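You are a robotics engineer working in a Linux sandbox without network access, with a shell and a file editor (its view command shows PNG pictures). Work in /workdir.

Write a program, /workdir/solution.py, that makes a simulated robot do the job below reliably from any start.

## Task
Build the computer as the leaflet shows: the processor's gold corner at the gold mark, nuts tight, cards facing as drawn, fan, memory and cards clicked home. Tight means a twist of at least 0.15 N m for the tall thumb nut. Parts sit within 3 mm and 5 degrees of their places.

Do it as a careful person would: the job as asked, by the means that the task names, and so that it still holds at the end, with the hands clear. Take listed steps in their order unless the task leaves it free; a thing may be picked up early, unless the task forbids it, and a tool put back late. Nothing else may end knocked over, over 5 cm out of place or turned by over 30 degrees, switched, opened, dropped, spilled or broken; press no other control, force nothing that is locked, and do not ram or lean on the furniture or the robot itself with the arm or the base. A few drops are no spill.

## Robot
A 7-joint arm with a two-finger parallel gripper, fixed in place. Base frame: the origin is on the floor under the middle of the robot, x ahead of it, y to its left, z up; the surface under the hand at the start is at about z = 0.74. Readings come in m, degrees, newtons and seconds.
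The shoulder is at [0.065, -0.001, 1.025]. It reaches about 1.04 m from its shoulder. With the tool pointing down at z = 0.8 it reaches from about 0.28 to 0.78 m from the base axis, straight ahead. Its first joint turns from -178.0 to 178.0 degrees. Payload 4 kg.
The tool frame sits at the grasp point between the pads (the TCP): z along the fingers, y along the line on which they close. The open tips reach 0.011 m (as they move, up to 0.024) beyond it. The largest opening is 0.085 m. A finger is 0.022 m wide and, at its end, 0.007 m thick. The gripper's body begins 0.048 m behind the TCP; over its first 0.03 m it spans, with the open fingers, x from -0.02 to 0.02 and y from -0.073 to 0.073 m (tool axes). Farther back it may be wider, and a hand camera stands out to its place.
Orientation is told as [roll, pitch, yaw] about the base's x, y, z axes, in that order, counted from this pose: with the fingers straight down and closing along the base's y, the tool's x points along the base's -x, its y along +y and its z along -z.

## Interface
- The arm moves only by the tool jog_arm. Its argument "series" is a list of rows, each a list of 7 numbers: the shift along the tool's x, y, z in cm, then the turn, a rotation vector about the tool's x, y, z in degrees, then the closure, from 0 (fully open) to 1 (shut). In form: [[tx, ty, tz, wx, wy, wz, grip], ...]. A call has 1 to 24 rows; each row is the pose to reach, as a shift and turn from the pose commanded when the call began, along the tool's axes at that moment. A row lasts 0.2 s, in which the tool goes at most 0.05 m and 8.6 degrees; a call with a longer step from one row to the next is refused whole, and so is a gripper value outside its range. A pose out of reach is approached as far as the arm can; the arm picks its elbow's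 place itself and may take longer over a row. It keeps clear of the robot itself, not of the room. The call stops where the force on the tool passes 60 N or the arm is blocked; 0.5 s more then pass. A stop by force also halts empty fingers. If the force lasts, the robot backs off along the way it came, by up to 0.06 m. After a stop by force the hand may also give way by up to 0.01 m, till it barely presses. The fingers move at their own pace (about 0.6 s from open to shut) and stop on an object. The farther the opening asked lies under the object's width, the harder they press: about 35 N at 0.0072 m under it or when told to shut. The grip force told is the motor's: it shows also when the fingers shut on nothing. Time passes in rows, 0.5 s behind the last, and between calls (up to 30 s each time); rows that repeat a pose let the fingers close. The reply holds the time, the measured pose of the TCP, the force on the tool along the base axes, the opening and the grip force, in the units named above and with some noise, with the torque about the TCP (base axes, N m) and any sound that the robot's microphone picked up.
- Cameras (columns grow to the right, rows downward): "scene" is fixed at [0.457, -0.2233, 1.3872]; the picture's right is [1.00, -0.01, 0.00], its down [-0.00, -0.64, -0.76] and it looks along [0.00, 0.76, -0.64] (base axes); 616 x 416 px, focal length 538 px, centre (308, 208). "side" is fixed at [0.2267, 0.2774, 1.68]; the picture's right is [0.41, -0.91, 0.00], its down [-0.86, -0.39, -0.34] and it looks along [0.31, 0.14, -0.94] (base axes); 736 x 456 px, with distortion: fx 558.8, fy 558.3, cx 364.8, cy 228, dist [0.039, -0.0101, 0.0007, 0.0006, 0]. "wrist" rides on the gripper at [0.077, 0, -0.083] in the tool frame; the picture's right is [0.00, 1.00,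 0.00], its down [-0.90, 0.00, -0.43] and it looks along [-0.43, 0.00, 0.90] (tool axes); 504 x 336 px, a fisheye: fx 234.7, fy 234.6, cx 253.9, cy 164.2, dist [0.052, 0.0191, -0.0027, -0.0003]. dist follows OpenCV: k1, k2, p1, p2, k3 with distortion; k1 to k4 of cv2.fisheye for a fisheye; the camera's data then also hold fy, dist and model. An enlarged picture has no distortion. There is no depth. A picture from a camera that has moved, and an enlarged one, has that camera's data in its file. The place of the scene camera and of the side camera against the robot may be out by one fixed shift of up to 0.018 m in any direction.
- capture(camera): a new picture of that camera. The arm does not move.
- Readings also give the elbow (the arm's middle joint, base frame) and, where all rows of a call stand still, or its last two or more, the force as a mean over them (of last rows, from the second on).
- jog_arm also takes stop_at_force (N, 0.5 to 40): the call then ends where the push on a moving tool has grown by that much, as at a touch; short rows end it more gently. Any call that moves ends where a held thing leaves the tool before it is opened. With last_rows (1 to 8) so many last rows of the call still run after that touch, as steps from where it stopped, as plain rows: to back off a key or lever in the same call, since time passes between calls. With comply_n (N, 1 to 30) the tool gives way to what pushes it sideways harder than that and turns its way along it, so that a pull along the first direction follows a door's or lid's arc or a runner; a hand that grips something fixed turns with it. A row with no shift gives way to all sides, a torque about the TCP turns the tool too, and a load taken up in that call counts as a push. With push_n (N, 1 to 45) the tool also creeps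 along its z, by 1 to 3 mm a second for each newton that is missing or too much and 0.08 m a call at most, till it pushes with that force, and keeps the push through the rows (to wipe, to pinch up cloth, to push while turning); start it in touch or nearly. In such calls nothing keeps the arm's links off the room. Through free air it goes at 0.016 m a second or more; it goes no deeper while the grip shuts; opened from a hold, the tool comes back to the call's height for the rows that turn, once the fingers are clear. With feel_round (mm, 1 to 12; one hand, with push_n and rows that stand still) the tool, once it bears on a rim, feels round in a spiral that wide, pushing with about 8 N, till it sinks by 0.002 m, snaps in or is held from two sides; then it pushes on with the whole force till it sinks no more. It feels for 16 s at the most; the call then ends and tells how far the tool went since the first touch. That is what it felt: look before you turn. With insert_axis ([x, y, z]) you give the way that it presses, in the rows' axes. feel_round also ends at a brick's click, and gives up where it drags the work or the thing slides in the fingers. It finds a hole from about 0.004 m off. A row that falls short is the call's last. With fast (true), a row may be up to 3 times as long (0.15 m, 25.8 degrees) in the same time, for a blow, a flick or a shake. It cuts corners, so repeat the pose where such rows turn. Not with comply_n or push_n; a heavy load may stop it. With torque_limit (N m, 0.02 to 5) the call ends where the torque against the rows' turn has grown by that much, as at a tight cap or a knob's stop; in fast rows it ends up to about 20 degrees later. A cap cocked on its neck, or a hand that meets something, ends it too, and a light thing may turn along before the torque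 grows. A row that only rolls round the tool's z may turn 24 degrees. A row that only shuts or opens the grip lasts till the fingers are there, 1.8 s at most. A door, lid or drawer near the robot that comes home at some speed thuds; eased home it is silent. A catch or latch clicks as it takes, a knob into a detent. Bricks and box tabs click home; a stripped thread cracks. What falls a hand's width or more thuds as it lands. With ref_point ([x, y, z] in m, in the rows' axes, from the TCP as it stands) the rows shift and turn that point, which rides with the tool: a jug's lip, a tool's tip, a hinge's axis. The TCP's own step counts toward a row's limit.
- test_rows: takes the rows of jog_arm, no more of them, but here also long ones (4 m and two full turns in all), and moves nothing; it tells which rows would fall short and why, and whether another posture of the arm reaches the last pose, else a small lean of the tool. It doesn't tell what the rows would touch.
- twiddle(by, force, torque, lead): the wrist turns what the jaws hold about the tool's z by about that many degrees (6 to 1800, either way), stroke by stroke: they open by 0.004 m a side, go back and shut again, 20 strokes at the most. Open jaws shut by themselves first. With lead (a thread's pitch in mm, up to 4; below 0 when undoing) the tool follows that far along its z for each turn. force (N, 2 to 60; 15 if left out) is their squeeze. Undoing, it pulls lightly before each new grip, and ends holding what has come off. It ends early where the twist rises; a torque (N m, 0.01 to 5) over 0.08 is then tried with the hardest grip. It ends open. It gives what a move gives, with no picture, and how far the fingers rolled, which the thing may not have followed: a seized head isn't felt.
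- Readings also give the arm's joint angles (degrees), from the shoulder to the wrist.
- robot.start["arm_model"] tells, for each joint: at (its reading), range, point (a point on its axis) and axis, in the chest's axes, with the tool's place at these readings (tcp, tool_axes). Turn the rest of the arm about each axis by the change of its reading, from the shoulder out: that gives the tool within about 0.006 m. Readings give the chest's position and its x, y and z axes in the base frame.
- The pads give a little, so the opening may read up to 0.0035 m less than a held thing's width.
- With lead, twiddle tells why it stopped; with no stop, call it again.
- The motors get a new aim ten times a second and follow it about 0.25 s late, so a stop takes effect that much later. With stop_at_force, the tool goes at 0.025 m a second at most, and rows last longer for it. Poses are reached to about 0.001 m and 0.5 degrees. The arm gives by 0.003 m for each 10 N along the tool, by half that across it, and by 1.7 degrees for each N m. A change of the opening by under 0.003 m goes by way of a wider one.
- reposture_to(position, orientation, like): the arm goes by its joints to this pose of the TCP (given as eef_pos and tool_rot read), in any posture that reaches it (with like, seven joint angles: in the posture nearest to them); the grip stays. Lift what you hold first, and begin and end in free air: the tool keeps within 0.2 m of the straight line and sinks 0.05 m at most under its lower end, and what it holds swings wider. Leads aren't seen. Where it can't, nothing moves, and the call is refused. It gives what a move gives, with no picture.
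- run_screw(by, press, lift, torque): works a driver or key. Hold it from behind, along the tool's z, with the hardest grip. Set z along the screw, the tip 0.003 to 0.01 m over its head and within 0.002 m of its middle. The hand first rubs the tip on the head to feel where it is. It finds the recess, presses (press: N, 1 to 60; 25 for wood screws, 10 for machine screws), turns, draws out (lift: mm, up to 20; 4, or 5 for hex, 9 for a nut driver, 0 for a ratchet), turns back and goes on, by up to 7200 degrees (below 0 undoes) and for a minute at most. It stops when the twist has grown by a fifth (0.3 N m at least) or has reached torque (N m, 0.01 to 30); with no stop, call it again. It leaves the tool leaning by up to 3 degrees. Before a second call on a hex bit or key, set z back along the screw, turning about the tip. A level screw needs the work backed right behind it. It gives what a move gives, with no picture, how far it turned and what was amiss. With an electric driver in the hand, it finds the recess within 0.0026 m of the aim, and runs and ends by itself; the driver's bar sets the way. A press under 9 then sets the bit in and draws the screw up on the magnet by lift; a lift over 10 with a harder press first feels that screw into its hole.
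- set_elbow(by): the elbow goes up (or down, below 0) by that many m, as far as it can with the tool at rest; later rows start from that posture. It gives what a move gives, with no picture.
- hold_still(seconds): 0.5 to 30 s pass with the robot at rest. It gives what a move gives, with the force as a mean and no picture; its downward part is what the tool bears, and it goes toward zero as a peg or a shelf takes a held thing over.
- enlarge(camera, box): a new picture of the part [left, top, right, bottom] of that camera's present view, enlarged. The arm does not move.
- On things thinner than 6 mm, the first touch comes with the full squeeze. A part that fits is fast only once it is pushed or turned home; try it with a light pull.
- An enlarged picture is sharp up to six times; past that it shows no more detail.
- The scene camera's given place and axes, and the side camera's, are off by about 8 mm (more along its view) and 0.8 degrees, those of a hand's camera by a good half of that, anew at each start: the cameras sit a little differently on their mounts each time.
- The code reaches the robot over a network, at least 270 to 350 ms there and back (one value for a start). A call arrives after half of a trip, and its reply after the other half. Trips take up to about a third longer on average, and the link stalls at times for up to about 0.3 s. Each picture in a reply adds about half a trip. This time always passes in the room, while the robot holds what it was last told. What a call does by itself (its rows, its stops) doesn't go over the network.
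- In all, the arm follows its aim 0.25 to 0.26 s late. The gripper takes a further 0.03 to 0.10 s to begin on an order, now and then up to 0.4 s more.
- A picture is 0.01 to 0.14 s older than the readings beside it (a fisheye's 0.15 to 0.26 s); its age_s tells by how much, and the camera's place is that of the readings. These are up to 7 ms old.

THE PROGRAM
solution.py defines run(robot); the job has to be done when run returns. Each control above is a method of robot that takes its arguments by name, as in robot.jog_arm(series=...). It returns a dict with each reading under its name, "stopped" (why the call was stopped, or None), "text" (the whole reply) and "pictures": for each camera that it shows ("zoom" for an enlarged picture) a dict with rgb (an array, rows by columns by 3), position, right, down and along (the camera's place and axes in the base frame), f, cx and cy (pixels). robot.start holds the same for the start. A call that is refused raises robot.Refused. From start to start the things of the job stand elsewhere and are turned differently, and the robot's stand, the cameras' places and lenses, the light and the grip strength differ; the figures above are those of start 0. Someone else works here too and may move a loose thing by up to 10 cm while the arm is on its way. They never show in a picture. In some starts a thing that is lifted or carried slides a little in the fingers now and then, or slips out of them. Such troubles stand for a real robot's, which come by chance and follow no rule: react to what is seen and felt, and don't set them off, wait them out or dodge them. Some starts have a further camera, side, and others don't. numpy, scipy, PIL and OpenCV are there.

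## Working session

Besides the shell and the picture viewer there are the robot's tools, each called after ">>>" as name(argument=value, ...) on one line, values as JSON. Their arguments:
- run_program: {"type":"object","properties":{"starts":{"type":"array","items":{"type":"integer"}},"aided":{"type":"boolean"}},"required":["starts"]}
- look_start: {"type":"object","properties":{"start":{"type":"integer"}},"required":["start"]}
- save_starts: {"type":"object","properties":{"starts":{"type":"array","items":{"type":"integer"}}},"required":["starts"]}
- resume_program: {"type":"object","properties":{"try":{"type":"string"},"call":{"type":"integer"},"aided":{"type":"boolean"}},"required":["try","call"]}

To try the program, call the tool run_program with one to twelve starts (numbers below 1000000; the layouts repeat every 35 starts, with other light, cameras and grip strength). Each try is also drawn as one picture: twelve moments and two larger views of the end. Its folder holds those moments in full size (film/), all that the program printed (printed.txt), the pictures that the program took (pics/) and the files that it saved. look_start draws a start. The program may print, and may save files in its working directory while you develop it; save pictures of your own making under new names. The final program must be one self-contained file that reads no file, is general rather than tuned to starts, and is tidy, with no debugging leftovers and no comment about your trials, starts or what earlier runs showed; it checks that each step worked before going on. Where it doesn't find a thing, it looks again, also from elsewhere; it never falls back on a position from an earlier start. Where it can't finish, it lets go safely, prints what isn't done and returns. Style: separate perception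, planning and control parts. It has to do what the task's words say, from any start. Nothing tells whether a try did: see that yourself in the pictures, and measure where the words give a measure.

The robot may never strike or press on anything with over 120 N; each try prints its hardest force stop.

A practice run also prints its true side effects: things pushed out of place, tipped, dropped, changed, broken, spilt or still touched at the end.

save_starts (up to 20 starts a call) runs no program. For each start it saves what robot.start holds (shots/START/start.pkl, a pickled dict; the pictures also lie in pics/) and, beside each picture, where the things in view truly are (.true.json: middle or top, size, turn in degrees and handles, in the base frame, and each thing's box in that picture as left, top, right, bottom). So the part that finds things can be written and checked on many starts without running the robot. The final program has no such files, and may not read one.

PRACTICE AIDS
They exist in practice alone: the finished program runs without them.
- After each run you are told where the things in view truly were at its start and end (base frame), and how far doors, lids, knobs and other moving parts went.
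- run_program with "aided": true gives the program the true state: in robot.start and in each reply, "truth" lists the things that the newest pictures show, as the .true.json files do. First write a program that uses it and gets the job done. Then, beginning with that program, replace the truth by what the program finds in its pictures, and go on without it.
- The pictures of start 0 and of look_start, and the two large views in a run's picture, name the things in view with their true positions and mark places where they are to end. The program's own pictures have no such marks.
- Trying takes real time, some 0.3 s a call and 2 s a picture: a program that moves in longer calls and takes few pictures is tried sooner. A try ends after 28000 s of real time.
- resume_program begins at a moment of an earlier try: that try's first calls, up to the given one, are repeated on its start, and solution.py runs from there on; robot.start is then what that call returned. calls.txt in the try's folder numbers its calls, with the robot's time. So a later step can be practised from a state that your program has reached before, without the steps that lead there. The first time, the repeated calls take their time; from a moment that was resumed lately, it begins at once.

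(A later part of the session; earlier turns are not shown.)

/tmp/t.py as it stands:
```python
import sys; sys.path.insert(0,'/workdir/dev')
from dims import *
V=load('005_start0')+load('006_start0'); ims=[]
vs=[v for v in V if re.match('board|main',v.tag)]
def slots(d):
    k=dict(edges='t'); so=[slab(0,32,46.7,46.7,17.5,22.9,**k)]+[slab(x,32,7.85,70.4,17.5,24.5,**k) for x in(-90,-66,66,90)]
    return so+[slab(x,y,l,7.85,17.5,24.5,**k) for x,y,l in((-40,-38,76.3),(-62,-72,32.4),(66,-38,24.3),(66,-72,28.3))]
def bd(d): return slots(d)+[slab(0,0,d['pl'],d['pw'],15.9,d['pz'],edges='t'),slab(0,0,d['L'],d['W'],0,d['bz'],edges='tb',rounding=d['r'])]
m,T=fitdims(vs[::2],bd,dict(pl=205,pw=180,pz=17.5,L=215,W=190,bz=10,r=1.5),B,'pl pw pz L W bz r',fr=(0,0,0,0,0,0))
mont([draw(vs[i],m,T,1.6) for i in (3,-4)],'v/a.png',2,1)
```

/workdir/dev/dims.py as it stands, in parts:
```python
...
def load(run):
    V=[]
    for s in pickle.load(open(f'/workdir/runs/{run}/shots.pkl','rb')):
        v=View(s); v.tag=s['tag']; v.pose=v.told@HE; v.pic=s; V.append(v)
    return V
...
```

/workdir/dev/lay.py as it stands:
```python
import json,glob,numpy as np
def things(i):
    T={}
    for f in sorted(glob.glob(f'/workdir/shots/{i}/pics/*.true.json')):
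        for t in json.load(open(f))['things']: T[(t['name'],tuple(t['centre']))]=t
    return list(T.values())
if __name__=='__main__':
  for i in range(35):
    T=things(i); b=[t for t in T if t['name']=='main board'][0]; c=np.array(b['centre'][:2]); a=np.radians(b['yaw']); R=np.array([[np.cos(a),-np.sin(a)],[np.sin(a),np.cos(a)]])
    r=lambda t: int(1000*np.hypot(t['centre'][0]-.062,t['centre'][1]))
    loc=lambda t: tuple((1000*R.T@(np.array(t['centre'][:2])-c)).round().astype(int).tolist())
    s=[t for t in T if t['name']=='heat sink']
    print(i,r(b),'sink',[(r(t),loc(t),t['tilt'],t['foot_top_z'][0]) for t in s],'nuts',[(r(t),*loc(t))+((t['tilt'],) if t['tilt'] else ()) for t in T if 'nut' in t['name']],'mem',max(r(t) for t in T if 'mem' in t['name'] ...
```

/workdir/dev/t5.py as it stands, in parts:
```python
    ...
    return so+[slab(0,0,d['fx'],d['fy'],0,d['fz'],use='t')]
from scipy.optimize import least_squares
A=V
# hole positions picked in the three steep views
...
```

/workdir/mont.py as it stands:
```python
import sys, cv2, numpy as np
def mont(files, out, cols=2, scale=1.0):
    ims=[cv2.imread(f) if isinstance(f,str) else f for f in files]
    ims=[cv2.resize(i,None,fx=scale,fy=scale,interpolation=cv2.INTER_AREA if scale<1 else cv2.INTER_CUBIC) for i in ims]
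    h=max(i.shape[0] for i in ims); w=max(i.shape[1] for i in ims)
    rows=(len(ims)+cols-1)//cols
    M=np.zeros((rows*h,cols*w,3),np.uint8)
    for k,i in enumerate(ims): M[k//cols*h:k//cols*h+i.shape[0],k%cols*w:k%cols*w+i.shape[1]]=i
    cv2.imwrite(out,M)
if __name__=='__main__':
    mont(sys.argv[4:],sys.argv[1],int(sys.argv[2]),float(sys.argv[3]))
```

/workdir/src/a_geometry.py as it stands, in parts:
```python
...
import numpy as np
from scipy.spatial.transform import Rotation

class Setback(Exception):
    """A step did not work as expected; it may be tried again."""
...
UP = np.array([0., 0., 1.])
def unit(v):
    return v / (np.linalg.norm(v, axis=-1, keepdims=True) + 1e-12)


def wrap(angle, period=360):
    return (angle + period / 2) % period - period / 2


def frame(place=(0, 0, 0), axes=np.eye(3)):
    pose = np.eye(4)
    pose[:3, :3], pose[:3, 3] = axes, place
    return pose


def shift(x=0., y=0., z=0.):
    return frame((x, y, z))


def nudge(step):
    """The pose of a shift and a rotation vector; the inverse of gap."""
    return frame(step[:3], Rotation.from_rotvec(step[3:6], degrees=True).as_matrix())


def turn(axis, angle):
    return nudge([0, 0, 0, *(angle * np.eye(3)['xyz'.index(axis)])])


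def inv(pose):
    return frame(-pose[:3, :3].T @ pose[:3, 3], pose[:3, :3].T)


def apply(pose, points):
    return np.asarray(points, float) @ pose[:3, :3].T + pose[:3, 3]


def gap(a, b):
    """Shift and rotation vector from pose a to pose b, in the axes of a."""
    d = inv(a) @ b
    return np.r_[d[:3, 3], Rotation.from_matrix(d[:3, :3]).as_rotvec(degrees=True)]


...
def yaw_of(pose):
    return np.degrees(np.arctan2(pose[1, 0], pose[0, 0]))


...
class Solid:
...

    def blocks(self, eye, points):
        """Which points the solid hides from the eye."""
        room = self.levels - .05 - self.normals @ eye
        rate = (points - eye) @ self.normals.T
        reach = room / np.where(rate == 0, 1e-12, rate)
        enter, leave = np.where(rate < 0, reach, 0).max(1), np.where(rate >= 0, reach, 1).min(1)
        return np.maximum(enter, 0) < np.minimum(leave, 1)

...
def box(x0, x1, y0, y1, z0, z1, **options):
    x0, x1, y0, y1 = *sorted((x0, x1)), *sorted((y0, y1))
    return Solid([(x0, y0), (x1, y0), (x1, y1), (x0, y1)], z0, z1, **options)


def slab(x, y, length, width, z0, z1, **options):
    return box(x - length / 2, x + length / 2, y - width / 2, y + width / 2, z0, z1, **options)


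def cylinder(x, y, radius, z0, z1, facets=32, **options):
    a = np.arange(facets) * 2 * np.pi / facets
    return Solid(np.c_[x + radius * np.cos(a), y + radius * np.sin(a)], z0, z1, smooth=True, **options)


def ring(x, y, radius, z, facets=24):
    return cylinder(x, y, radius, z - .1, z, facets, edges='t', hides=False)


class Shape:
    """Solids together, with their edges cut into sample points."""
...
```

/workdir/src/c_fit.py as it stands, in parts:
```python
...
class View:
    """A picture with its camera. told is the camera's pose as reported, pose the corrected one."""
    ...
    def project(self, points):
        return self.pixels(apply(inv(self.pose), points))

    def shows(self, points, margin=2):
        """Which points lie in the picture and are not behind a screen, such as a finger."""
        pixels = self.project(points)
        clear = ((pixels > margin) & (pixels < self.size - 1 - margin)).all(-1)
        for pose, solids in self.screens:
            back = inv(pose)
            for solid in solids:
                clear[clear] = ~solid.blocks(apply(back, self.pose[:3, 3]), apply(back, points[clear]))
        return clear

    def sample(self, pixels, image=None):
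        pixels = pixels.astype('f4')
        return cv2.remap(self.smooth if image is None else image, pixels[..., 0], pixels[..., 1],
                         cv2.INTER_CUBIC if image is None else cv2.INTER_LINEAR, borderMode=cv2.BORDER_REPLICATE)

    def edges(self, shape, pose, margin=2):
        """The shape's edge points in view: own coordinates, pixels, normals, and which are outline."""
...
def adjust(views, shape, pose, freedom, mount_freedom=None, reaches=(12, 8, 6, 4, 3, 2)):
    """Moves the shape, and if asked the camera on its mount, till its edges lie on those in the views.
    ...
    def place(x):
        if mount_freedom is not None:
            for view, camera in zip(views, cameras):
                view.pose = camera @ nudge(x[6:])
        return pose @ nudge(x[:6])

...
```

View /workdir/v/a.png

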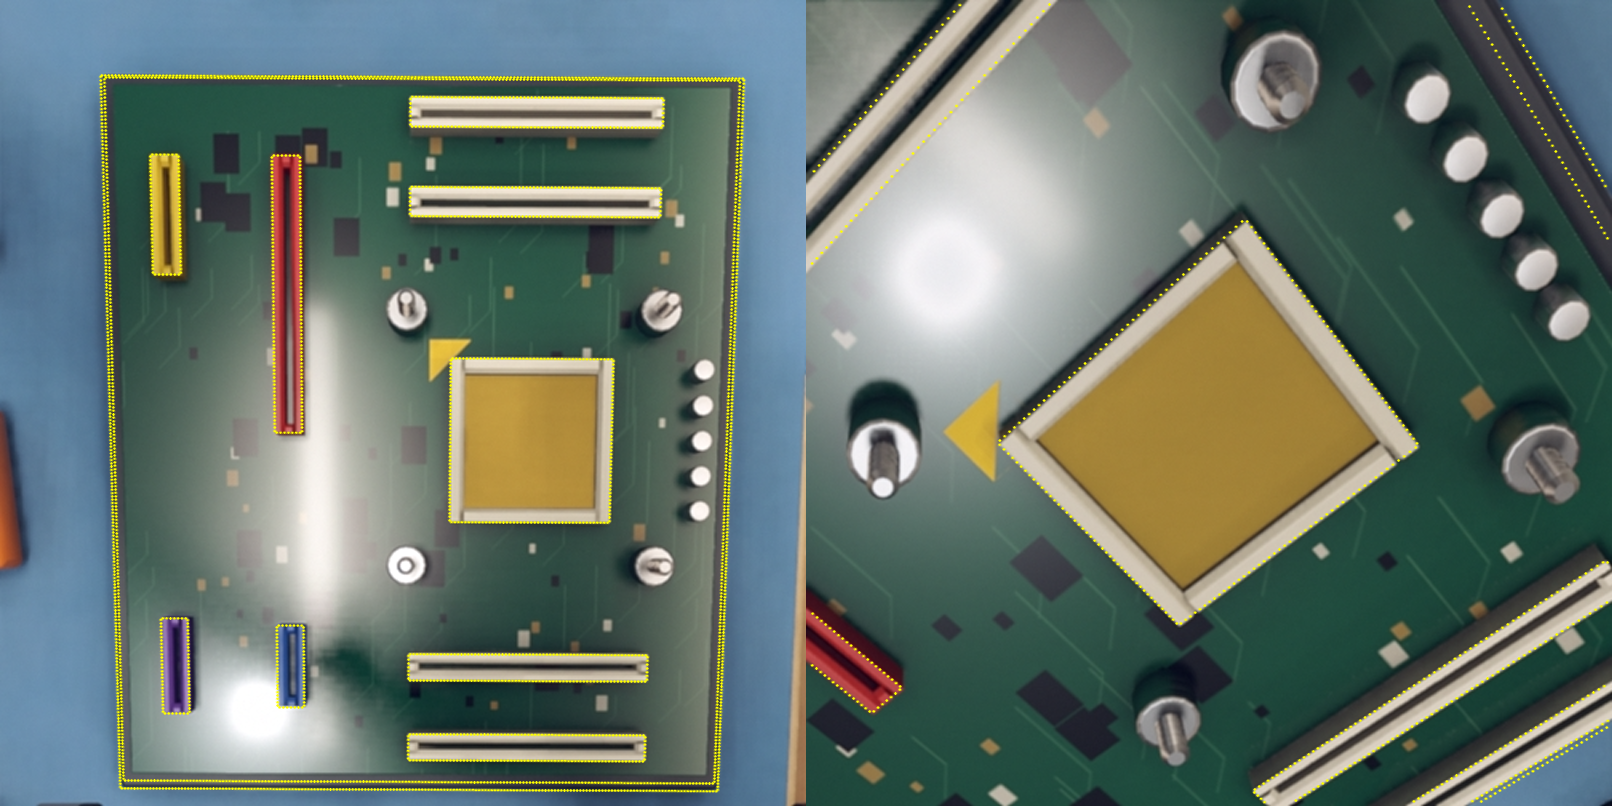

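```bash
cd /workdir; sed -i 's/pl=205,pw=180/pl=200,pw=175/' /tmp/t.py; python3 /tmp/t.py
cat > src/b_kit.py <<'EOF'
from a_geometry import *
#>>

# --------------------------------------------------------- the kit's shapes
# The board's frame lies under its middle, x along the card slots and y towards the socket.
# A part's frame lies in the middle of its top (the heat sink's: of its plate), a card's front is -y.

CORNERS = ((-1, -1), (1, -1), (1, 1), (-1, 1))
BOARD_TOP, SLOT_TOP, STUD_TOP = 17.5, 24.5, 37.
SOCKET = shift(0, 32)
STUDS = [SOCKET @ shift(36 * i, 36 * j) for i, j in CORNERS]
SLOTS = {  # colour: (x, y, length in x, length in y) of each slot, and its paint
    'white': ([(x, 32, 7.85, 70.4) for x in (-66, -90, 66, 90)], (190, 185, 165)),
    'red': ([(-40, -38, 76.3, 7.85)], (150, 25, 35)),
    'yellow': ([(-62, -72, 32.4, 7.85)], (170, 135, 30)),
    'blue': ([(66, -38, 24.3, 7.85)], (30, 70, 140)),
    'purple': ([(66, -72, 28.3, 7.85)], (80, 40, 120))}
BOARD = Shape([slab(0, 32, 46.7, 46.7, BOARD_TOP, 22.9, edges='t'),
               *(slab(*slot, BOARD_TOP, SLOT_TOP, edges='t') for slots, _ in SLOTS.values() for slot in slots),
               slab(0, 0, 200, 175, 15.9, BOARD_TOP, edges='t'),
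               slab(0, 0, 214.8, 189.8, 0, 10, edges='', rounding=1.5)], step=2.)


@dataclass(eq=False)
class Kind:
    """A kind of part."""
    name: str
    shape: Shape
    symmetry: float  # the least turn about z after which its outline is the same


def card(length, thickness, height, *fronts, rounding=0.):
    return Shape([slab(0, 0, length, thickness, -height, 0, rounding=rounding),
                  *(box(x0, x1, y, -thickness / 2, z0, z1, rounding=r) for x0, x1, y, z0, z1, r in fronts)])


PROCESSOR = Kind('processor', Shape([slab(0, 0, 37.4, 37.4, -6.1, 0, rounding=.5)]), 90)
SINK = Kind('heat sink', Shape([slab(0, 0, 85.5, 85.5, -3, 0), slab(0, 0, 49.6, 50, 0, 24, edges='t'),
                                *(ring(36 * i, 36 * j, 3.4, 0, 16) for i, j in CORNERS)], step=1.5), 90)
NUT = Kind('thumb nut', Shape([cylinder(0, 0, 11.1, -11.8, 0), cylinder(0, 0, 4.9, -28, -11.8, edges='s'),
                               cylinder(0, 0, 6.1, -42.7, -28)]), 0)
FAN = Kind('fan', Shape([slab(0, 0, 50.1, 50.1, -15, 0, rounding=2.2), ring(0, 0, 22.9, -.4, 48),
                         ring(0, 0, 8.9, -.4)]), 90)
MEMORY = Kind('memory module', card(67.7, 6, 25.5, rounding=.9), 180)
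BLUE = Kind('blue flash drive', card(28, 8, 38.1, rounding=.9), 180)
RED = Kind('red graphics card', card(109.7, 1.6, 52, (-45.9, 49.9, -11.8, -52, -2.2, 1.8)), 360)
PURPLE = Kind('purple radio card', card(29.8, 1.6, 32, (-8, 8, -4.8, -15, -3.1, .5), (-13, 13, -4.8, -32, -17.5, 0)), 360)
YELLOW = Kind('yellow sound card', card(79.8, 1.6, 40, (-25.8, 33.2, -4.8, -21.7, -2.4, .3),
                                        (-34.5, 34.5, -6.8, -39.2, -26.7, 0)), 360)

# The hand, in the tool's frame.
FLIP = frame(axes=np.diag([-1., 1., -1.]))
WIDEST = 85.3


def tip_depth(opening):
    """How far the finger tips reach beyond the tool's point."""
    return np.interp(opening, [0, 8.6, 21, 34, 42, 51, 68, 85], [24.3, 24.6, 24.4, 23.5, 22.6, 20.9, 17.1, 11.1])


def hand_solids(opening, camera=False):
    tip, half = tip_depth(opening), opening / 2
    solids = [box(-38, 38, -45, 45, -260, -75), box(-20, 20, -73, 73, -80, -48)]
    for side in (-1, 1):
        solids += [box(-11, 11, side * half, side * (half + 7.5), tip - 38, tip),
                   box(-9, 9, side * half, side * (half + 13), tip - 38, tip - 6),
                   box(-15, 15, side * half, side * (half + 25), tip - 45, tip - 28),
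                   box(-20, 20, side * (half - 8), side * (half / 2 + 46), -60, tip - 45)]
    return solids + [box(30, 97, -22, 22, -125, -70)] * camera
EOF
cat > src/f_arm.py <<'EOF'
from b_kit import *
SHOULDER = np.array([62., 0., 1025.])
#>>

# ----------------------------------------------------------------- control

class Arm:
    """Moves the tool along poses given in the base frame."""

    def __init__(self, robot):
        self.robot = robot
        self.reach = Reach(robot.start)
        self._read(robot.start)
        self.aim, self.doubt = self.pose, 1.
        self.closure = float(np.clip(1 - self.opening / WIDEST, 0, 1))

    def _read(self, reply):
        self.reply, self.joints = reply, np.array(reply['joint angles'])
        axes = Rotation.from_euler('xyz', reply['tool_rot'], degrees=True).as_matrix()
        self.pose = frame(1000 * np.array(reply['eef_pos']), axes) @ FLIP
        self.opening, self.squeeze = 1000 * reply['opening'], reply['gripper_force']
        self.force = np.array(reply.get('mean force', reply['force']))

    def command(self, name, **arguments):
        """Runs one of the robot's own routines; returns why it stopped, if it did."""
        self._read(getattr(self.robot, name)(**arguments))
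        self.aim, self.doubt = self.pose, 1.
        return self.reply['stopped']

    def jog(self, poses, opening=None, at_rest=True, **options):
        """One call with a row for each pose; returns why it stopped, if it did.

        Rows count from the commanded pose, which the robot doesn't tell. The aim is an
        estimate of it, drawn towards the measured pose whenever the arm is at rest.
        """
        if opening is not None:
            self.closure = float(np.clip(1 - opening / WIDEST, 0, 1))
        rows = [[*(step[:3] / 10).tolist(), *step[3:].tolist(), self.closure]
                for step in (gap(self.aim, pose) for pose in poses)]
        self._read(self.robot.jog_arm(series=rows, **options))
        off = gap(poses[-1], self.pose)
        self.doubt += .02 + ((10 * np.linalg.norm(rows[-1][:3]) + 3 * np.linalg.norm(rows[-1][3:6])) / 100) ** 2
        if self.reply['stopped'] or 'push_n' in options or at_rest and abs(off).max() > 3:
            self.aim, self.doubt = self.pose, 1.
        elif at_rest and np.linalg.norm(self.force) < 6:
            share = self.doubt / (self.doubt + 1)
            self.aim, self.doubt = poses[-1] @ nudge(share * off), share
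        else:
            self.aim = poses[-1]
        return self.reply['stopped']

    def follow(self, goals, opening=None, step=40., **options):
        """Goes through the goals on straight lines; returns why it stopped, if it did."""
        poses, at, roll = [], self.aim, self.joints[6]
        for goal in goals:
            line, roll = self.reach.line(at, goal, roll, step)
            poses, at = poses + line, goal
        poses += [at] * (2 if step > 10 else 1 if step > 2 else 0)
        while poses:
            count = min(24, len(poses))
            while np.linalg.norm(gap(self.aim, poses[count - 1])[3:]) > 165:
                count -= 1
            stopped = self.jog(poses[:count], opening, count == len(poses), **options)
            if stopped:
                return stopped
            poses = poses[count:]
        return None

    def move(self, *goals, opening=None, step=40., **options):
        """Like follow, where the way should be free."""
        stopped = self.follow(goals, opening, step, **options)
        if stopped:
            raise Setback(f'the arm stopped on its way ({stopped[:90]})')

    def grip(self, opening):
        self.jog([self.aim], opening)

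    def straighten(self):
        """Brings the elbow up over the line from the shoulder to the hand."""
        if self.joints[1] < 0 or abs(self.joints[2]) > 40:
            goal = self.reach.tidy(self.pose)
            self.command('reposture_to', position=(goal[:3, 3] / 1000).tolist(),
                         orientation=Rotation.from_matrix((goal @ FLIP)[:3, :3]).as_euler('xyz', degrees=True).tolist(),
                         like=[self.reach.azimuth(goal), 25., 0., 80., 0., 75., self.reach.roll(goal)])
EOF
cat > src/e_plan.py <<'EOF'
from b_kit import *
#>>

# ---------------------------------------------------------------- planning

def tool_pose(place, yaw, lean=(0., 0.)):
    """The tool pointing down, turned by yaw, then leaned by a level rotation vector."""
    return shift(*place) @ nudge([0, 0, 0, *lean, 0]) @ turn('z', yaw) @ FLIP


def yaw_and_lean(tool):
    back = -tool[:3, 2]
    lean = unit(np.cross(UP, back))[:2] * np.degrees(np.arccos(np.clip(back[2], -1, 1)))
    return yaw_of(nudge([0, 0, 0, *-lean, 0]) @ tool @ FLIP), lean


class Reach:
    """What the arm can reach with its elbow up, from the robot's own account of its joints."""

    def __init__(self, start):
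        model = start['arm_model']
        joints = 1000 * (np.array(model['point']) + start['chest position'])
        self.shoulder = np.r_[joints[0, :2], joints[1, 2]]
        self.upper, self.fore = np.linalg.norm(joints[3] - joints[1]), np.linalg.norm(joints[5] - joints[3])
        self.hand = np.linalg.norm(1000 * (np.array(model['tcp']) - model['point'][5]))

    def wrist(self, tool):
        return apply(tool, [0, 0, -self.hand]) - self.shoulder

    def azimuth(self, tool):
        return float(np.degrees(np.arctan2(*self.wrist(tool)[1::-1])))

    def roll(self, tool):
        """About what the last joint reads at this pose."""
        return float(wrap(180 - self.azimuth(tool) + yaw_and_lean(tool)[0]))

    def allows(self, tool):
        wrist = self.wrist(tool)
        span, out = np.linalg.norm(wrist), np.linalg.norm(wrist[:2])
        if not (290 < span < self.upper + self.fore - 14 and out > 200 and abs(self.roll(tool)) < 150):
            return False
        pitch = np.arctan2(wrist[2], out) - np.arccos((span ** 2 + self.fore ** 2 - self.upper ** 2)
                                                      / (2 * span * self.fore))
        forearm = np.r_[wrist[:2] / out * np.cos(pitch), np.sin(pitch)]
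        return bool(forearm @ tool[:3, 2] > np.cos(np.radians(108)))

    def outward(self, place):
        return np.r_[unit(place[:2] - self.shoulder[:2]), 0]

    def leaned(self, tool, pivot=None):
        """The pose, leaned about the pivot as little as brings the wrist within reach."""
        pivot = tool[:3, 3] if pivot is None else pivot
        axis = np.cross(self.outward(pivot), UP)
        for angle in range(0, 50, 2):
            pose = shift(*pivot) @ nudge([0, 0, 0, *(angle * axis)]) @ shift(*-pivot) @ tool
            if np.linalg.norm(self.wrist(pose)) < self.upper + self.fore - 16:
                break
        return pose

    def facing(self, place, roll, lean=(0., 0.)):
        """The tool at this place, turned so that the last joint reads about roll."""
        return tool_pose(place, roll - 180 + self.azimuth(tool_pose(place, 0, lean)), lean)

    def tidy(self, tool):
        """A pose at the same place that is well within the last joint's range."""
        return self.facing(tool[:3, 3], np.clip(self.roll(tool), -130, 130), yaw_and_lean(tool)[1])

    def line(self, start, goal, roll, step):
        """Poses from start to goal that turn the way the last joint allows, and its reading at the goal."""
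        (yaw, lean), (goal_yaw, goal_lean) = yaw_and_lean(start), yaw_and_lean(goal)
        swing = wrap(self.azimuth(goal) - self.azimuth(start))
        spin = wrap(goal_yaw - yaw)
        spin += 360 * round((self.roll(goal) - (roll + spin - swing)) / 360)
        way = goal[:3, 3] - start[:3, 3]
        count = int(max(np.linalg.norm(way) / step, np.hypot(spin, 1.3 * np.linalg.norm(goal_lean - lean)) / 7.5)) + 1
        return [tool_pose(start[:3, 3] + share * way, yaw + share * spin, lean + share * (goal_lean - lean))
                for share in np.arange(1, count + 1) / count], roll + spin - swing
EOF
python3 - <<'EOF'
import sys,pickle; sys.path.insert(0,'/workdir/src')
from e_plan import *
s=pickle.load(open('/workdir/shots/10/start.pkl','rb')); r=Reach(s); print(vars(r))
EOF
```

```text
[ 0. -0. -0.  0.  0.  0.] {'pl': 199.6, 'pw': 175.6, 'pz': 18.2, 'L': 214.8, 'W': 189.8, 'bz': 10, 'r': 1.5} 0.589 0.664 support 0.96
{'shoulder': array([5.9900e+01, 1.0000e-01, 1.0248e+03]), 'upper': np.float64(420.8127730951141), 'fore': np.float64(314.3317674050779), 'hand': np.float64(309.5002100160838)}
```

```bash
cd /workdir; python3 - <<'EOF'
import re
def sub(f,a,b):
    s=open(f).read(); assert a in s,(f,a); open(f,'w').write(s.replace(a,b))
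sub('src/b_kit.py','BOARD_TOP, SLOT_TOP, STUD_TOP = 17.5,','BOARD_TOP, SLOT_TOP, STUD_TOP = 18.2,')
sub('src/b_kit.py','200, 175, 15.9','199.6, 175.6, 16.6')
sub('src/a_geometry.py','''    def blocks(self, eye, points):
        """Which points the solid hides from the eye."""
        room = self.levels - .05 - self.normals @ eye''','''    def blocks(self, eye, points, grown=-.05):
        """Which points the solid hides from the eye."""
        room = self.levels + grown - self.normals @ eye''')
sub('src/c_fit.py',"apply(back, points[clear]))","apply(back, points[clear]), .7)")
sub('src/f_arm.py',"from b_kit import *\nSHOULDER = np.array([62., 0., 1025.])","from e_plan import *")
sub('src/a_geometry.py',"from scipy.spatial","from scipy.optimize import least_squares\nfrom scipy.spatial")
EOF
cat > src/d1_board.py <<'EOF'
from c_fit import *
from b_kit import *
#>>

def opponent(rgb):
    """Log brightness and two colour differences, in which light and colour cast are mere offsets."""
    log = np.log(rgb.astype('f4') + 20)
    return np.stack([log.mean(-1), 1.5 * (log[..., 0] - log[..., 1]), 1.5 * (log[..., 1] - log[..., 2])], -1)


def board_pattern():
    """The board from above at 1 mm a pixel, with zero mean."""
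    x, y = np.meshgrid(*[np.arange(-150, 151)] * 2)
    paint = np.tile(np.float32((20, 65, 45)), (*x.shape, 1))
    patches = [(slot, colour) for slots, colour in SLOTS.values() for slot in slots]
    patches += [((0, 32, 47, 47), SLOTS['white'][1]), ((0, 32, 38, 38), SLOTS['yellow'][1])]
    for (x0, y0, length, width), colour in patches:
        paint[(abs(x - x0) < length / 2) & (abs(y - y0) < width / 2)] = colour
    pattern, inside = opponent(cv2.GaussianBlur(paint, (0, 0), 2.5)), (abs(x) < 103) & (abs(y) < 88)
    return (pattern - pattern[inside].mean(0)) * inside[..., None]


def spot_board(view, around, span, yaws, grain):
    """Correlates the board's pattern with the picture laid flat. Returns the score and the board's pose."""
    steps = np.arange(-span - 150, span + 150, grain)
    x, y = np.meshgrid(around[0] + steps, around[1] + steps)
    pixels = view.project(np.stack([x, y, np.full(x.shape, around[2] + SLOT_TOP - 2)], -1))
    flat = opponent(view.sample(pixels, cv2.GaussianBlur(view.smooth, (0, 0), 1)))
    window, size, pattern = (int(190 / grain) | 1,) * 2, int(300 / grain) | 1, board_pattern()
    contrast = window[0] * np.sqrt((cv2.blur(flat ** 2, window) - cv2.blur(flat, window) ** 2).sum(-1).clip(0) + .03)
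    inner, best = np.s_[size // 2:-(size // 2), size // 2:-(size // 2)], (-1., None)
    for yaw in yaws:
        warp = cv2.getRotationMatrix2D((150, 150), -float(yaw), 1 / grain) + [0, 0, size // 2 - 150]
        template = cv2.warpAffine(pattern, warp, (size, size))
        score = cv2.matchTemplate(flat, template / np.linalg.norm(template), cv2.TM_CCORR) / contrast[inner]
        at = np.unravel_index(score.argmax(), score.shape)
        if score[at] > best[0]:
            best = score[at], shift(x[inner][at], y[inner][at], around[2]) @ turn('z', yaw)
    return best


def calibrate(views, board):
    """The board's pose and the correction of the camera's reported pose, from views at several angles."""
    corners, seen = np.array([(90 * i, 70 * j, SLOT_TOP) for i, j in CORNERS]), []
    for view in views:
        pose = spot_board(view, board[:3, 3], 30, yaw_of(board) + np.arange(-5, 6), 1.5)[1]
        pose, _, support = adjust([view], BOARD, pose, (5, 5, 10, 2, 2, 2), reaches=(10, 8, 6, 4, 3))
        if support > .6:
            seen.append((view, view.project(apply(pose, corners))))
    if len(seen) < 4:
        raise Setback('the board is not clear in enough views')

    def misses(x):
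        points = apply(board @ nudge([*x[:3], 0, 0, x[3]]), corners)
        return np.r_[np.ravel([view.pixels(apply(inv(view.told @ nudge(x[4:])), points)) - pixels
                               for view, pixels in seen]), .02 * x[4:]]

    x = least_squares(misses, np.zeros(10), loss='soft_l1').x
    for view, _ in seen:
        view.pose = view.told @ nudge(x[4:])
    board, more, support = adjust([view for view, _ in seen], BOARD, board @ nudge([*x[:3], 0, 0, x[3]]),
                                  (2, 2, 2, .05, .05, 1), (2, 2, 2, 1, 1, 1), (4, 3, 2))
    if support < .7:
        raise Setback('the views of the board disagree')
    return board, nudge(x[4:]) @ more


class Eye:
    """The wrist camera."""

    def __init__(self, robot, arm):
        self.robot, self.arm = robot, arm
        self.whole = View(robot.capture(camera='wrist')['pictures']['wrist'])
        self.mount, self.correction = inv(arm.pose) @ self.whole.told, np.eye(4)

    def look(self, target, radius):
        """An enlarged picture of what lies within the radius of the target."""
        local = apply(inv(self.arm.pose @ self.mount @ self.correction), target)
        half = np.clip(self.whole.focal[0] * np.arctan(radius / np.linalg.norm(local)), 42, 160)
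        centre = np.clip(self.whole.pixels(local), half, self.whole.size - half)
        corners = [int(c) for c in (*(centre - half), *(centre + half))]
        view = View(self.robot.enlarge(camera='wrist', box=corners)['pictures']['zoom'])
        view.pose, view.tool = view.told @ self.correction, view.told @ inv(self.mount)
        view.screens = [(view.tool, hand_solids(self.arm.opening))]
        return view
EOF
cat >> src/e_plan.py <<'EOF'


def lowest(tool, opening):
    """The height of the hand's lowest point."""
    return min(apply(tool, solid.corners)[:, 2].min() for solid in hand_solids(opening, camera=True))


def viewpoint(reach, mount, target, distance, roll, clear_of, slant=0.):
    """A pose from which the camera sees the target past the open fingers, with the hand above clear_of."""
    sight = apply(frame(axes=mount[:3, :3]), [0, -np.sin(np.radians(12)), np.cos(np.radians(12))])
    while True:
        tool = reach.facing(target, roll) @ turn('y', slant) @ shift(*-(mount[:3, 3] + distance * sight))
        tool = reach.leaned(tool, target)
        if lowest(tool, WIDEST) >= clear_of:
            return tool
        distance += 10
EOF
cat > solution.py <<'EOF'
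import sys,time,pickle; sys.path[:0]=['/workdir/src','/workdir/dev']
from d1_board import *
from f_arm import *
import lay,os
np.set_printoptions(precision=2,suppress=True,linewidth=200)
def run(robot):
    t0=time.time(); n=int(os.getcwd().split('start')[-1]); shots=[]
    class R:
        def __getattr__(s,k): return getattr(robot,k)
        def enlarge(s,**k): r=robot.enlarge(**k); s.last=r['pictures']['zoom']; return r
    rb=R(); a=Arm(rb); eye=Eye(rb,a)
    def look(tag,p,r):
        v=eye.look(p,r); shots.append(dict(rb.last,tag=tag,tool=v.tool,opening=a.opening,target=p)); return v
    sc,B=spot_board(View(robot.start['pictures']['scene']),(0,0,750),750,range(-180,180,4),4); a.straighten(); print(a.joints)
    def vp(p,d,roll,slant=0):
        T=viewpoint(a.reach,eye.mount,p,d,roll,B[2,3]+95,slant); s=a.follow([T],WIDEST)
        if s or not a.reach.allows(T): print('vp',s,a.reach.allows(T),a.joints)
    c=apply(B,[0,0,22]); vp(c,280,130); v=look('first',c,170); s2,B=spot_board(v,B[:3,3],70,yaw_of(B)+np.arange(-8,9,2),3); c=apply(B,[0,0,22]); V=[]
    for roll,slant in((130,15),(65,-25),(0,15),(-65,-25),(-130,10)):
        vp(c,230,roll,slant); V.append(look('cal',c,125))
    B,eye.correction=calibrate(V,B); print(round(sc,2),round(s2,2),gap(np.eye(4),B),gap(np.eye(4),eye.correction),a.reply['time_s'],round(time.time()-t0))
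    for x,y in((-270,70),(-270,-120),(0,-150),(220,-120),(220,60),(0,130)):
        p=apply(B,[x,y,10]); vp(p,340,0,-8); look('survey',p,165)
    rng=np.random.default_rng(n); mem=0
    for t in lay.things(n):
        if t['name']=='main board': continue
        if t['name']=='memory module':
            mem+=1
            if mem!=n%4+1: continue
        p=1000*np.array(t['centre'])+[*rng.uniform(-6,6,2),0]; rad=500*np.linalg.norm(t['size'])+18
        for roll in ((-45,45) if a.joints[6]<0 else (45,-45)): vp(p,180,roll); look(t['name'],p,rad)
    pickle.dump(dict(shots=shots,B=B,HE=eye.correction,mount=eye.mount),open('data.pkl','wb')); print(a.joints,a.reply['time_s'],round(time.time()-t0))
EOF
```

```text
(no output)
```

>>> run_program(starts=[3,10,11,26])

```text
start 3: the program ran to its end; ended at 128 s after 73 calls; force stops 0; side effects: none; picture: runs/017_start3/film.png
truly, at the start (base frame, m): main board middle [0.419, 0.395, 0.769], turned -46.0 degrees; processor middle [0.26, 0.344, 0.764], turned -42.0 degrees; heat sink middle [0.183, 0.443, 0.766], turned -49.0 degrees; tall thumb nut middle [0.097, 0.608, 0.749], turned 35.0 degrees; tall thumb nut middle [0.253, 0.515, 0.772], turned -61.0 degrees; tall thumb nut middle [0.238, 0.598, 0.772], turned -125.0 degrees; tall thumb nut middle [0.299, 0.583, 0.772], turned -35.0 degrees; orange fan middle [0.32, 0.277, 0.758], turned -41.0 degrees; memory module middle [0.567, 0.337, 0.767], turned -46.0 degrees; memory module middle [0.593, 0.311, 0.767], turned -46.0 degrees; memory module middle [0.619, 0.284, 0.767], turned -46.0 degrees; memory module middle [0.645, 0.258, 0.767], turned -46.0 degrees; red graphics card middle [0.536, 0.235, 0.78], turned -46.0 degrees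; blue flash drive middle [0.466, 0.133, 0.773], turned -46.0 degrees; yellow sound card middle [0.487, 0.2, 0.774], turned -46.0 degrees; purple radio card middle [0.405, 0.192, 0.77], turned -46.0 degrees
truly, at the end (base frame, m): main board middle [0.419, 0.395, 0.769], turned -46.0 degrees; processor middle [0.26, 0.344, 0.764], turned -42.0 degrees; heat sink middle [0.183, 0.443, 0.766], turned -49.0 degrees; tall thumb nut middle [0.097, 0.608, 0.749], turned 35.0 degrees; tall thumb nut middle [0.253, 0.515, 0.772], turned -61.0 degrees; tall thumb nut middle [0.238, 0.598, 0.772], turned -125.0 degrees; tall thumb nut middle [0.299, 0.583, 0.772], turned -35.0 degrees; orange fan middle [0.32, 0.277, 0.758], turned -41.0 degrees; memory module middle [0.567, 0.337, 0.767], turned -46.0 degrees; memory module middle [0.593, 0.311, 0.767], turned -46.0 degrees; memory module middle [0.619, 0.284, 0.767], turned -46.0 degrees; memory module middle [0.645, 0.258, 0.767], turned -46.0 degrees; red graphics card middle [0.536, 0.235, 0.78], turned -46.0 degrees; blue flash drive middle [0.466, 0.133, 0.773], turned -46.0 degrees; yellow sound card middle [0.487, 0.2, 0.774], turned -46.0 degrees; purple radio card middle [0.405, 0.192, 0.77], turned -46.0 degrees
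[94.2 21.4 -0.6 87.1  0.2 71.4 85.1]
0.59 0.46 [418.72 395.81 751.15   0.05   0.18 -44.85] [ 0.41  0.65  0.22  0.04  0.66 -0.62] 24.6 25
[ 57.2  27.5  43.8 117.7 -26.8  45.1  77.1] 127.0 105

start 10: the program ran to its end; ended at 149 s after 75 calls; force stops 0; side effects: none; picture: runs/017_start10/film.png
truly, at the start (base frame, m): main board middle [0.441, 0.355, 0.769], turned -43.0 degrees; processor middle [0.284, 0.297, 0.764], turned -39.0 degrees; heat sink middle [0.202, 0.393, 0.766], turned -46.0 degrees; tall thumb nut middle [0.238, 0.482, 0.772], turned -43.0 degrees; tall thumb nut middle [0.282, 0.442, 0.772], turned -43.0 degrees; tall thumb nut middle [0.306, 0.561, 0.772], turned 70.0 degrees; tall thumb nut middle [0.344, 0.505, 0.772], turned -8.0 degrees; orange fan middle [0.348, 0.233, 0.758], turned -38.0 degrees; memory module middle [0.591, 0.305, 0.767], turned -43.0 degrees; memory module middle [0.618, 0.279, 0.767], turned -43.0 degrees; memory module middle [0.645, 0.254, 0.767], turned -43.0 degrees; memory module middle [0.673, 0.229, 0.767], turned -43.0 degrees; red graphics card middle [0.565, 0.201, 0.78], turned -43.0 degrees; blue flash drive middle [0.5, 0.096, 0.773], turned -43.0 degrees; yellow sound card middle [0.518, 0.164, 0.774], turned -43.0 degrees; purple radio card middle [0.436, 0.152, 0.77], turned -43.0 degrees
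truly, at the end (base frame, m): main board middle [0.441, 0.355, 0.769], turned -43.0 degrees; processor middle [0.284, 0.297, 0.764], turned -39.0 degrees; heat sink middle [0.202, 0.393, 0.766], turned -46.0 degrees; tall thumb nut middle [0.238, 0.482, 0.772], turned -43.0 degrees; tall thumb nut middle [0.282, 0.442, 0.772], turned -43.0 degrees; tall thumb nut middle [0.306, 0.561, 0.772], turned 70.0 degrees; tall thumb nut middle [0.344, 0.505, 0.772], turned -8.0 degrees; orange fan middle [0.348, 0.233, 0.758], turned -38.0 degrees; memory module middle [0.591, 0.305, 0.767], turned -43.0 degrees; memory module middle [0.618, 0.279, 0.767], turned -43.0 degrees; memory module middle [0.645, 0.254, 0.767], turned -43.0 degrees; memory module middle [0.673, 0.229, 0.767], turned -43.0 degrees; red graphics card middle [0.565, 0.201, 0.78], turned -43.0 degrees; blue flash drive middle [0.5, 0.096, 0.773], turned -43.0 degrees; yellow sound card middle [0.518, 0.164, 0.774], turned -43.0 degrees; purple radio card middle [0.436, 0.152, 0.77], turned -43.0 degrees
[ -10.9    9.5  -10.6   92.6    1.9   77.8 -132. ]
0.64 0.46 [440.19 355.08 750.79  -0.09   0.12 -42.47] [ 1.31  2.41 -4.75  0.06  0.13 -0.71] 45.9 35
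[ 14.   25.6 -16.7 113.8  10.4  42.1 -58.8] 148.0 111

start 11: the program ran to its end; ended at 129 s after 73 calls; force stops 0; side effects: none; picture: runs/017_start11/film.png
truly, at the start (base frame, m): main board middle [0.52, 0.301, 0.769], turned -45.0 degrees; processor middle [0.361, 0.247, 0.764], turned -41.0 degrees; heat sink middle [0.283, 0.346, 0.766], turned -48.0 degrees; tall thumb nut middle [0.268, 0.523, 0.761], turned 16.0 degrees; tall thumb nut middle [0.396, 0.41, 0.772], turned 78.0 degrees; tall thumb nut middle [0.361, 0.474, 0.772], turned -45.0 degrees; tall thumb nut middle [0.431, 0.496, 0.772], turned 104.0 degrees; orange fan middle [0.422, 0.182, 0.758], turned -40.0 degrees; memory module middle [0.668, 0.244, 0.767], turned -45.0 degrees; memory module middle [0.694, 0.218, 0.767], turned -45.0 degrees; memory module middle [0.721, 0.192, 0.767], turned -45.0 degrees; memory module middle [0.747, 0.165, 0.767], turned -45.0 degrees; red graphics card middle [0.638, 0.142, 0.78], turned -45.0 degrees; blue flash drive middle [0.569, 0.039, 0.773], turned -45.0 degrees; yellow sound card middle [0.59, 0.106, 0.774], turned -45.0 degrees; purple radio card middle [0.508, 0.098, 0.77], turned -45.0 degrees
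truly, at the end (base frame, m): main board middle [0.52, 0.301, 0.769], turned -45.0 degrees; processor middle [0.361, 0.247, 0.764], turned -41.0 degrees; heat sink middle [0.283, 0.346, 0.766], turned -48.0 degrees; tall thumb nut middle [0.268, 0.523, 0.761], turned 16.0 degrees; tall thumb nut middle [0.396, 0.41, 0.772], turned 78.0 degrees; tall thumb nut middle [0.361, 0.474, 0.772], turned -45.0 degrees; tall thumb nut middle [0.431, 0.496, 0.772], turned 104.0 degrees; orange fan middle [0.422, 0.182, 0.758], turned -40.0 degrees; memory module middle [0.668, 0.244, 0.767], turned -45.0 degrees; memory module middle [0.694, 0.218, 0.767], turned -45.0 degrees; memory module middle [0.721, 0.192, 0.767], turned -45.0 degrees; memory module middle [0.747, 0.165, 0.767], turned -45.0 degrees; red graphics card middle [0.638, 0.142, 0.78], turned -45.0 degrees; blue flash drive middle [0.569, 0.039, 0.773], turned -45.0 degrees; yellow sound card middle [0.59, 0.106, 0.774], turned -45.0 degrees; purple radio card middle [0.508, 0.098, 0.77], turned -45.0 degrees
[ 25.1   8.5 -15.7  87.3   2.3  84.4 139.2]
0.66 0.44 [519.91 300.42 751.11   0.02   0.04 -44.78] [-2.61  0.4  -4.13  0.13  0.46 -0.25] 24.2 25
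[ 30.5  32.   31.4 105.  -21.3  49.1  68.6] 128.3 104

start 26: the program ran to its end; ended at 140 s after 75 calls; force stops 0; side effects: none; picture: runs/017_start26/film.png
truly, at the start (base frame, m): main board middle [0.444, 0.352, 0.769], turned -46.0 degrees; processor middle [0.284, 0.303, 0.764], turned -42.0 degrees; heat sink middle [0.208, 0.404, 0.766], turned -49.0 degrees; tall thumb nut middle [0.28, 0.497, 0.772], turned 61.0 degrees; tall thumb nut middle [0.323, 0.446, 0.772], turned -46.0 degrees; tall thumb nut middle [0.212, 0.65, 0.749], turned 2.0 degrees; tall thumb nut middle [0.36, 0.516, 0.772], turned -10.0 degrees; orange fan middle [0.344, 0.236, 0.758], turned -41.0 degrees; memory module middle [0.591, 0.292, 0.767], turned -46.0 degrees; memory module middle [0.617, 0.266, 0.767], turned -46.0 degrees; memory module middle [0.642, 0.239, 0.767], turned -46.0 degrees; memory module middle [0.668, 0.212, 0.767], turned -46.0 degrees; red graphics card middle [0.559, 0.191, 0.78], turned -46.0 degrees; blue flash drive middle [0.487, 0.09, 0.773], turned -46.0 degrees; yellow sound card middle [0.509, 0.156, 0.774], turned -46.0 degrees; purple radio card middle [0.427, 0.15, 0.77], turned -46.0 degrees
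truly, at the end (base frame, m): main board middle [0.444, 0.352, 0.769], turned -46.0 degrees; processor middle [0.284, 0.303, 0.764], turned -42.0 degrees; heat sink middle [0.208, 0.404, 0.766], turned -49.0 degrees; tall thumb nut middle [0.28, 0.497, 0.772], turned 61.0 degrees; tall thumb nut middle [0.323, 0.446, 0.772], turned -46.0 degrees; tall thumb nut middle [0.212, 0.65, 0.749], turned 2.0 degrees; tall thumb nut middle [0.36, 0.516, 0.772], turned -10.0 degrees; orange fan middle [0.344, 0.236, 0.758], turned -41.0 degrees; memory module middle [0.591, 0.292, 0.767], turned -46.0 degrees; memory module middle [0.617, 0.266, 0.767], turned -46.0 degrees; memory module middle [0.642, 0.239, 0.767], turned -46.0 degrees; memory module middle [0.668, 0.212, 0.767], turned -46.0 degrees; red graphics card middle [0.559, 0.191, 0.78], turned -46.0 degrees; blue flash drive middle [0.487, 0.09, 0.773], turned -46.0 degrees; yellow sound card middle [0.509, 0.156, 0.774], turned -46.0 degrees; purple radio card middle [0.427, 0.15, 0.77], turned -46.0 degrees
[  11.6   24.4   32.9   78.3  -13.1   81.1 -159. ]
0.66 0.45 [443.95 352.34 751.1   -0.04  -0.09 -46.68] [ 3.13  0.95 -0.73  0.25 -0.5   0.21] 34.1 30
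[ 37.2  24.4  14.7 115.5  -9.4  41.3 -38.9] 139.5 109
```

```bash
cd /workdir; cat > dev/data.py <<'EOF'
import sys,time,pickle,glob,re; sys.path[:0]=['/workdir','/workdir/src','/workdir/dev']
from d1_board import *
from mont import mont
import lay
np.set_printoptions(precision=2,suppress=True,linewidth=200)
def load(run):
    D=pickle.load(open(f'/workdir/runs/{run}/data.pkl','rb')); V=[]
    for s in D['shots']:
        v=View(s); v.tag=s['tag']; v.pose=v.told@D['HE']; v.tool=s['tool']; v.target=s['target']; v.screens=[(v.tool,hand_solids(s['opening']))]; V.append(v)
    return V,D
def draw(v,shape,T,sc=1.5,col=(0,255,255),im=None):
    if im is None: im=cv2.resize(v.rgb[...,::-1],None,fx=sc,fy=sc,interpolation=cv2.INTER_CUBIC)
    if shape is not None:
      for u in v.edges(shape,T)[1]:
        u=(u+.5)*sc-.5; cv2.circle(im,(int(u[0]*16),int(u[1]*16)),12,col,-1,cv2.LINE_AA,4)
    return im
EOF
cat > /tmp/t.py <<'EOF'
import sys; sys.path.insert(0,'/workdir/dev')
from data import *
for n in (3,10,11,26):
    V,D=load(f'017_start{n}'); B=D['B']
    T=lay.things(n); b=[t for t in T if t['name']=='main board'][0]
    f=lambda name: 1000*np.array([t for t in T if t['name']==name][0]['centre'][:2])
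    m=1000*np.array(max((t for t in T if 'mem' in t['name']),key=lambda t:t['centre'][0])['centre'][:2]); d=m-f('processor')
    print(n,'truth yaw',round(np.degrees(np.arctan2(d[1],d[0])-np.arctan2(215,331)),2),b['centre'])
    vs=[v for v in V if v.tag in('first','cal')]+[v for v in V if v.tag=='survey'][2::3]
    for v in vs: 
        P,_,s=adjust([v],BOARD,B,(3,3,3,1,1,1),reaches=(6,4,3,2)); print('   ',v.tag,gap(B,P),round(s,2))
    for sub in (vs[:6],vs):
        for v in vs: v.pose=v.told@D['HE']
        P,m,s=adjust(sub,BOARD,B,(3,3,3,.01,.01,2),(3,3,3,1,1,1),(6,4,3,2,2)); print(gap(np.eye(4),P),gap(np.eye(4),D['HE']@m),s)
mont([draw(v,BOARD,P,.9) for v in V[:12]],'v/a.png',4,1)
EOF
python3 /tmp/t.py
```

```text
3 truth yaw -45.6 [0.419, 0.395, 0.769]
    first [-0.18  0.26 -0.35  0.31 -0.02  0.01] 0.98
    cal [ 0.27  0.06 -0.14  0.44  0.32 -0.05] 0.99
    cal [ 0.1  -0.01 -0.05 -0.17 -0.03  0.03] 1.0
    cal [-0.5   0.29 -0.52  0.41 -0.18 -0.02] 0.98
    cal [ 0.17 -0.08  0.09  0.12 -0.06  0.03] 1.0
    cal [-0.13 -0.09 -0.17 -0.06  0.15 -0.04] 0.99
    survey [-0.58  0.9   4.96  1.46 -1.76  0.36] 0.93
    survey [-1.39  1.19  1.54  0.7   0.32 -0.25] 0.79
[418.74 395.83 751.16   0.05   0.18 -45.08] [ 1.02  0.73  0.17  0.06  0.47 -0.46] 0.9677883750224942
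[418.7  395.86 751.2    0.05   0.18 -45.06] [ 0.63  0.82  0.13  0.07  0.56 -0.45] 0.9228138013087448
10 truth yaw -42.92 [0.441, 0.355, 0.769]
    first [-0.09  0.08 -0.32  0.18 -0.1  -0.03] 0.99
    cal [ 0.03 -0.12  0.38 -0.33  0.12 -0.  ] 1.0
    cal [ 0.03  0.19  0.13 -0.19 -0.   -0.02] 1.0
    cal [-0.11 -0.01 -0.15  0.17 -0.15 -0.03] 1.0
    cal [ 0.16  0.09  0.23 -0.01 -0.07  0.02] 1.0
    cal [-0.03 -0.03 -0.32  0.07  0.08 -0.02] 1.0
    survey [-0.66  0.05 -0.15  0.55 -0.19  0.02] 1.0
    survey [ 0.86  0.13  0.36 -0.01 -0.04  0.03] 1.0
[440.18 355.09 750.78  -0.09   0.12 -42.56] [ 1.5   2.39 -4.77  0.05  0.07 -0.64] 0.995702005730659
[440.19 355.09 750.8   -0.09   0.12 -42.77] [ 1.71  2.53 -4.78  0.08 -0.02 -0.46] 0.996299037749815
11 truth yaw -45.0 [0.52, 0.301, 0.769]
    first [-0.08  0.19  0.09  0.44 -0.29 -0.02] 0.9
    cal [-0.02  0.01 -0.17  0.19  0.15  0.  ] 1.0
    cal [-0.02 -0.12  0.09  0.02 -0.01 -0.03] 1.0
    cal [-0.04  0.1  -0.09  0.19 -0.03  0.  ] 0.99
    cal [ 0.2  -0.14 -0.03 -0.01 -0.15  0.  ] 0.98
    cal [-0.14  0.15 -0.35  0.32  0.1  -0.02] 0.99
    survey [-0.32  0.   -0.28  0.3   0.11 -0.08] 1.0
    survey [ 0.69  0.05  0.   -0.28 -0.01  0.01] 1.0
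[519.92 300.44 751.13   0.02   0.04 -44.78] [-2.42  0.52 -4.14  0.16  0.42 -0.27] 0.9717957872188504
[519.92 300.44 751.1    0.02   0.04 -44.98] [-2.13  0.37 -4.17  0.12  0.31 -0.1 ] 0.9756816507000737
26 truth yaw -46.34 [0.444, 0.352, 0.769]
    first [ 0.02  0.17  0.06  0.22 -0.09 -0.01] 0.94
    cal [-0.08  0.33 -0.01 -0.14  0.13  0.04] 1.0
    cal [-0.13 -0.21  0.2   0.09 -0.   -0.02] 1.0
    cal [ 0.04  0.04 -0.25  0.2   0.29  0.03] 0.98
    cal [ 0.   -0.04 -0.12 -0.05 -0.04  0.04] 1.0
    cal [ 0.11  0.05 -0.27  0.34  0.06  0.03] 0.99
    survey [ 0.64 -0.03 -0.26  0.49 -0.02 -0.  ] 0.99
    survey [-1.02  0.16  0.19 -0.19  0.16  0.04] 1.0
[443.97 352.36 751.11  -0.04  -0.09 -46.75] [ 3.32  1.08 -0.71  0.28 -0.56  0.26] 0.986321094312455
[443.98 352.39 751.1   -0.03  -0.09 -46.35] [ 2.57  1.14 -0.77  0.29 -0.31 -0.06] 0.9872308834446919
```

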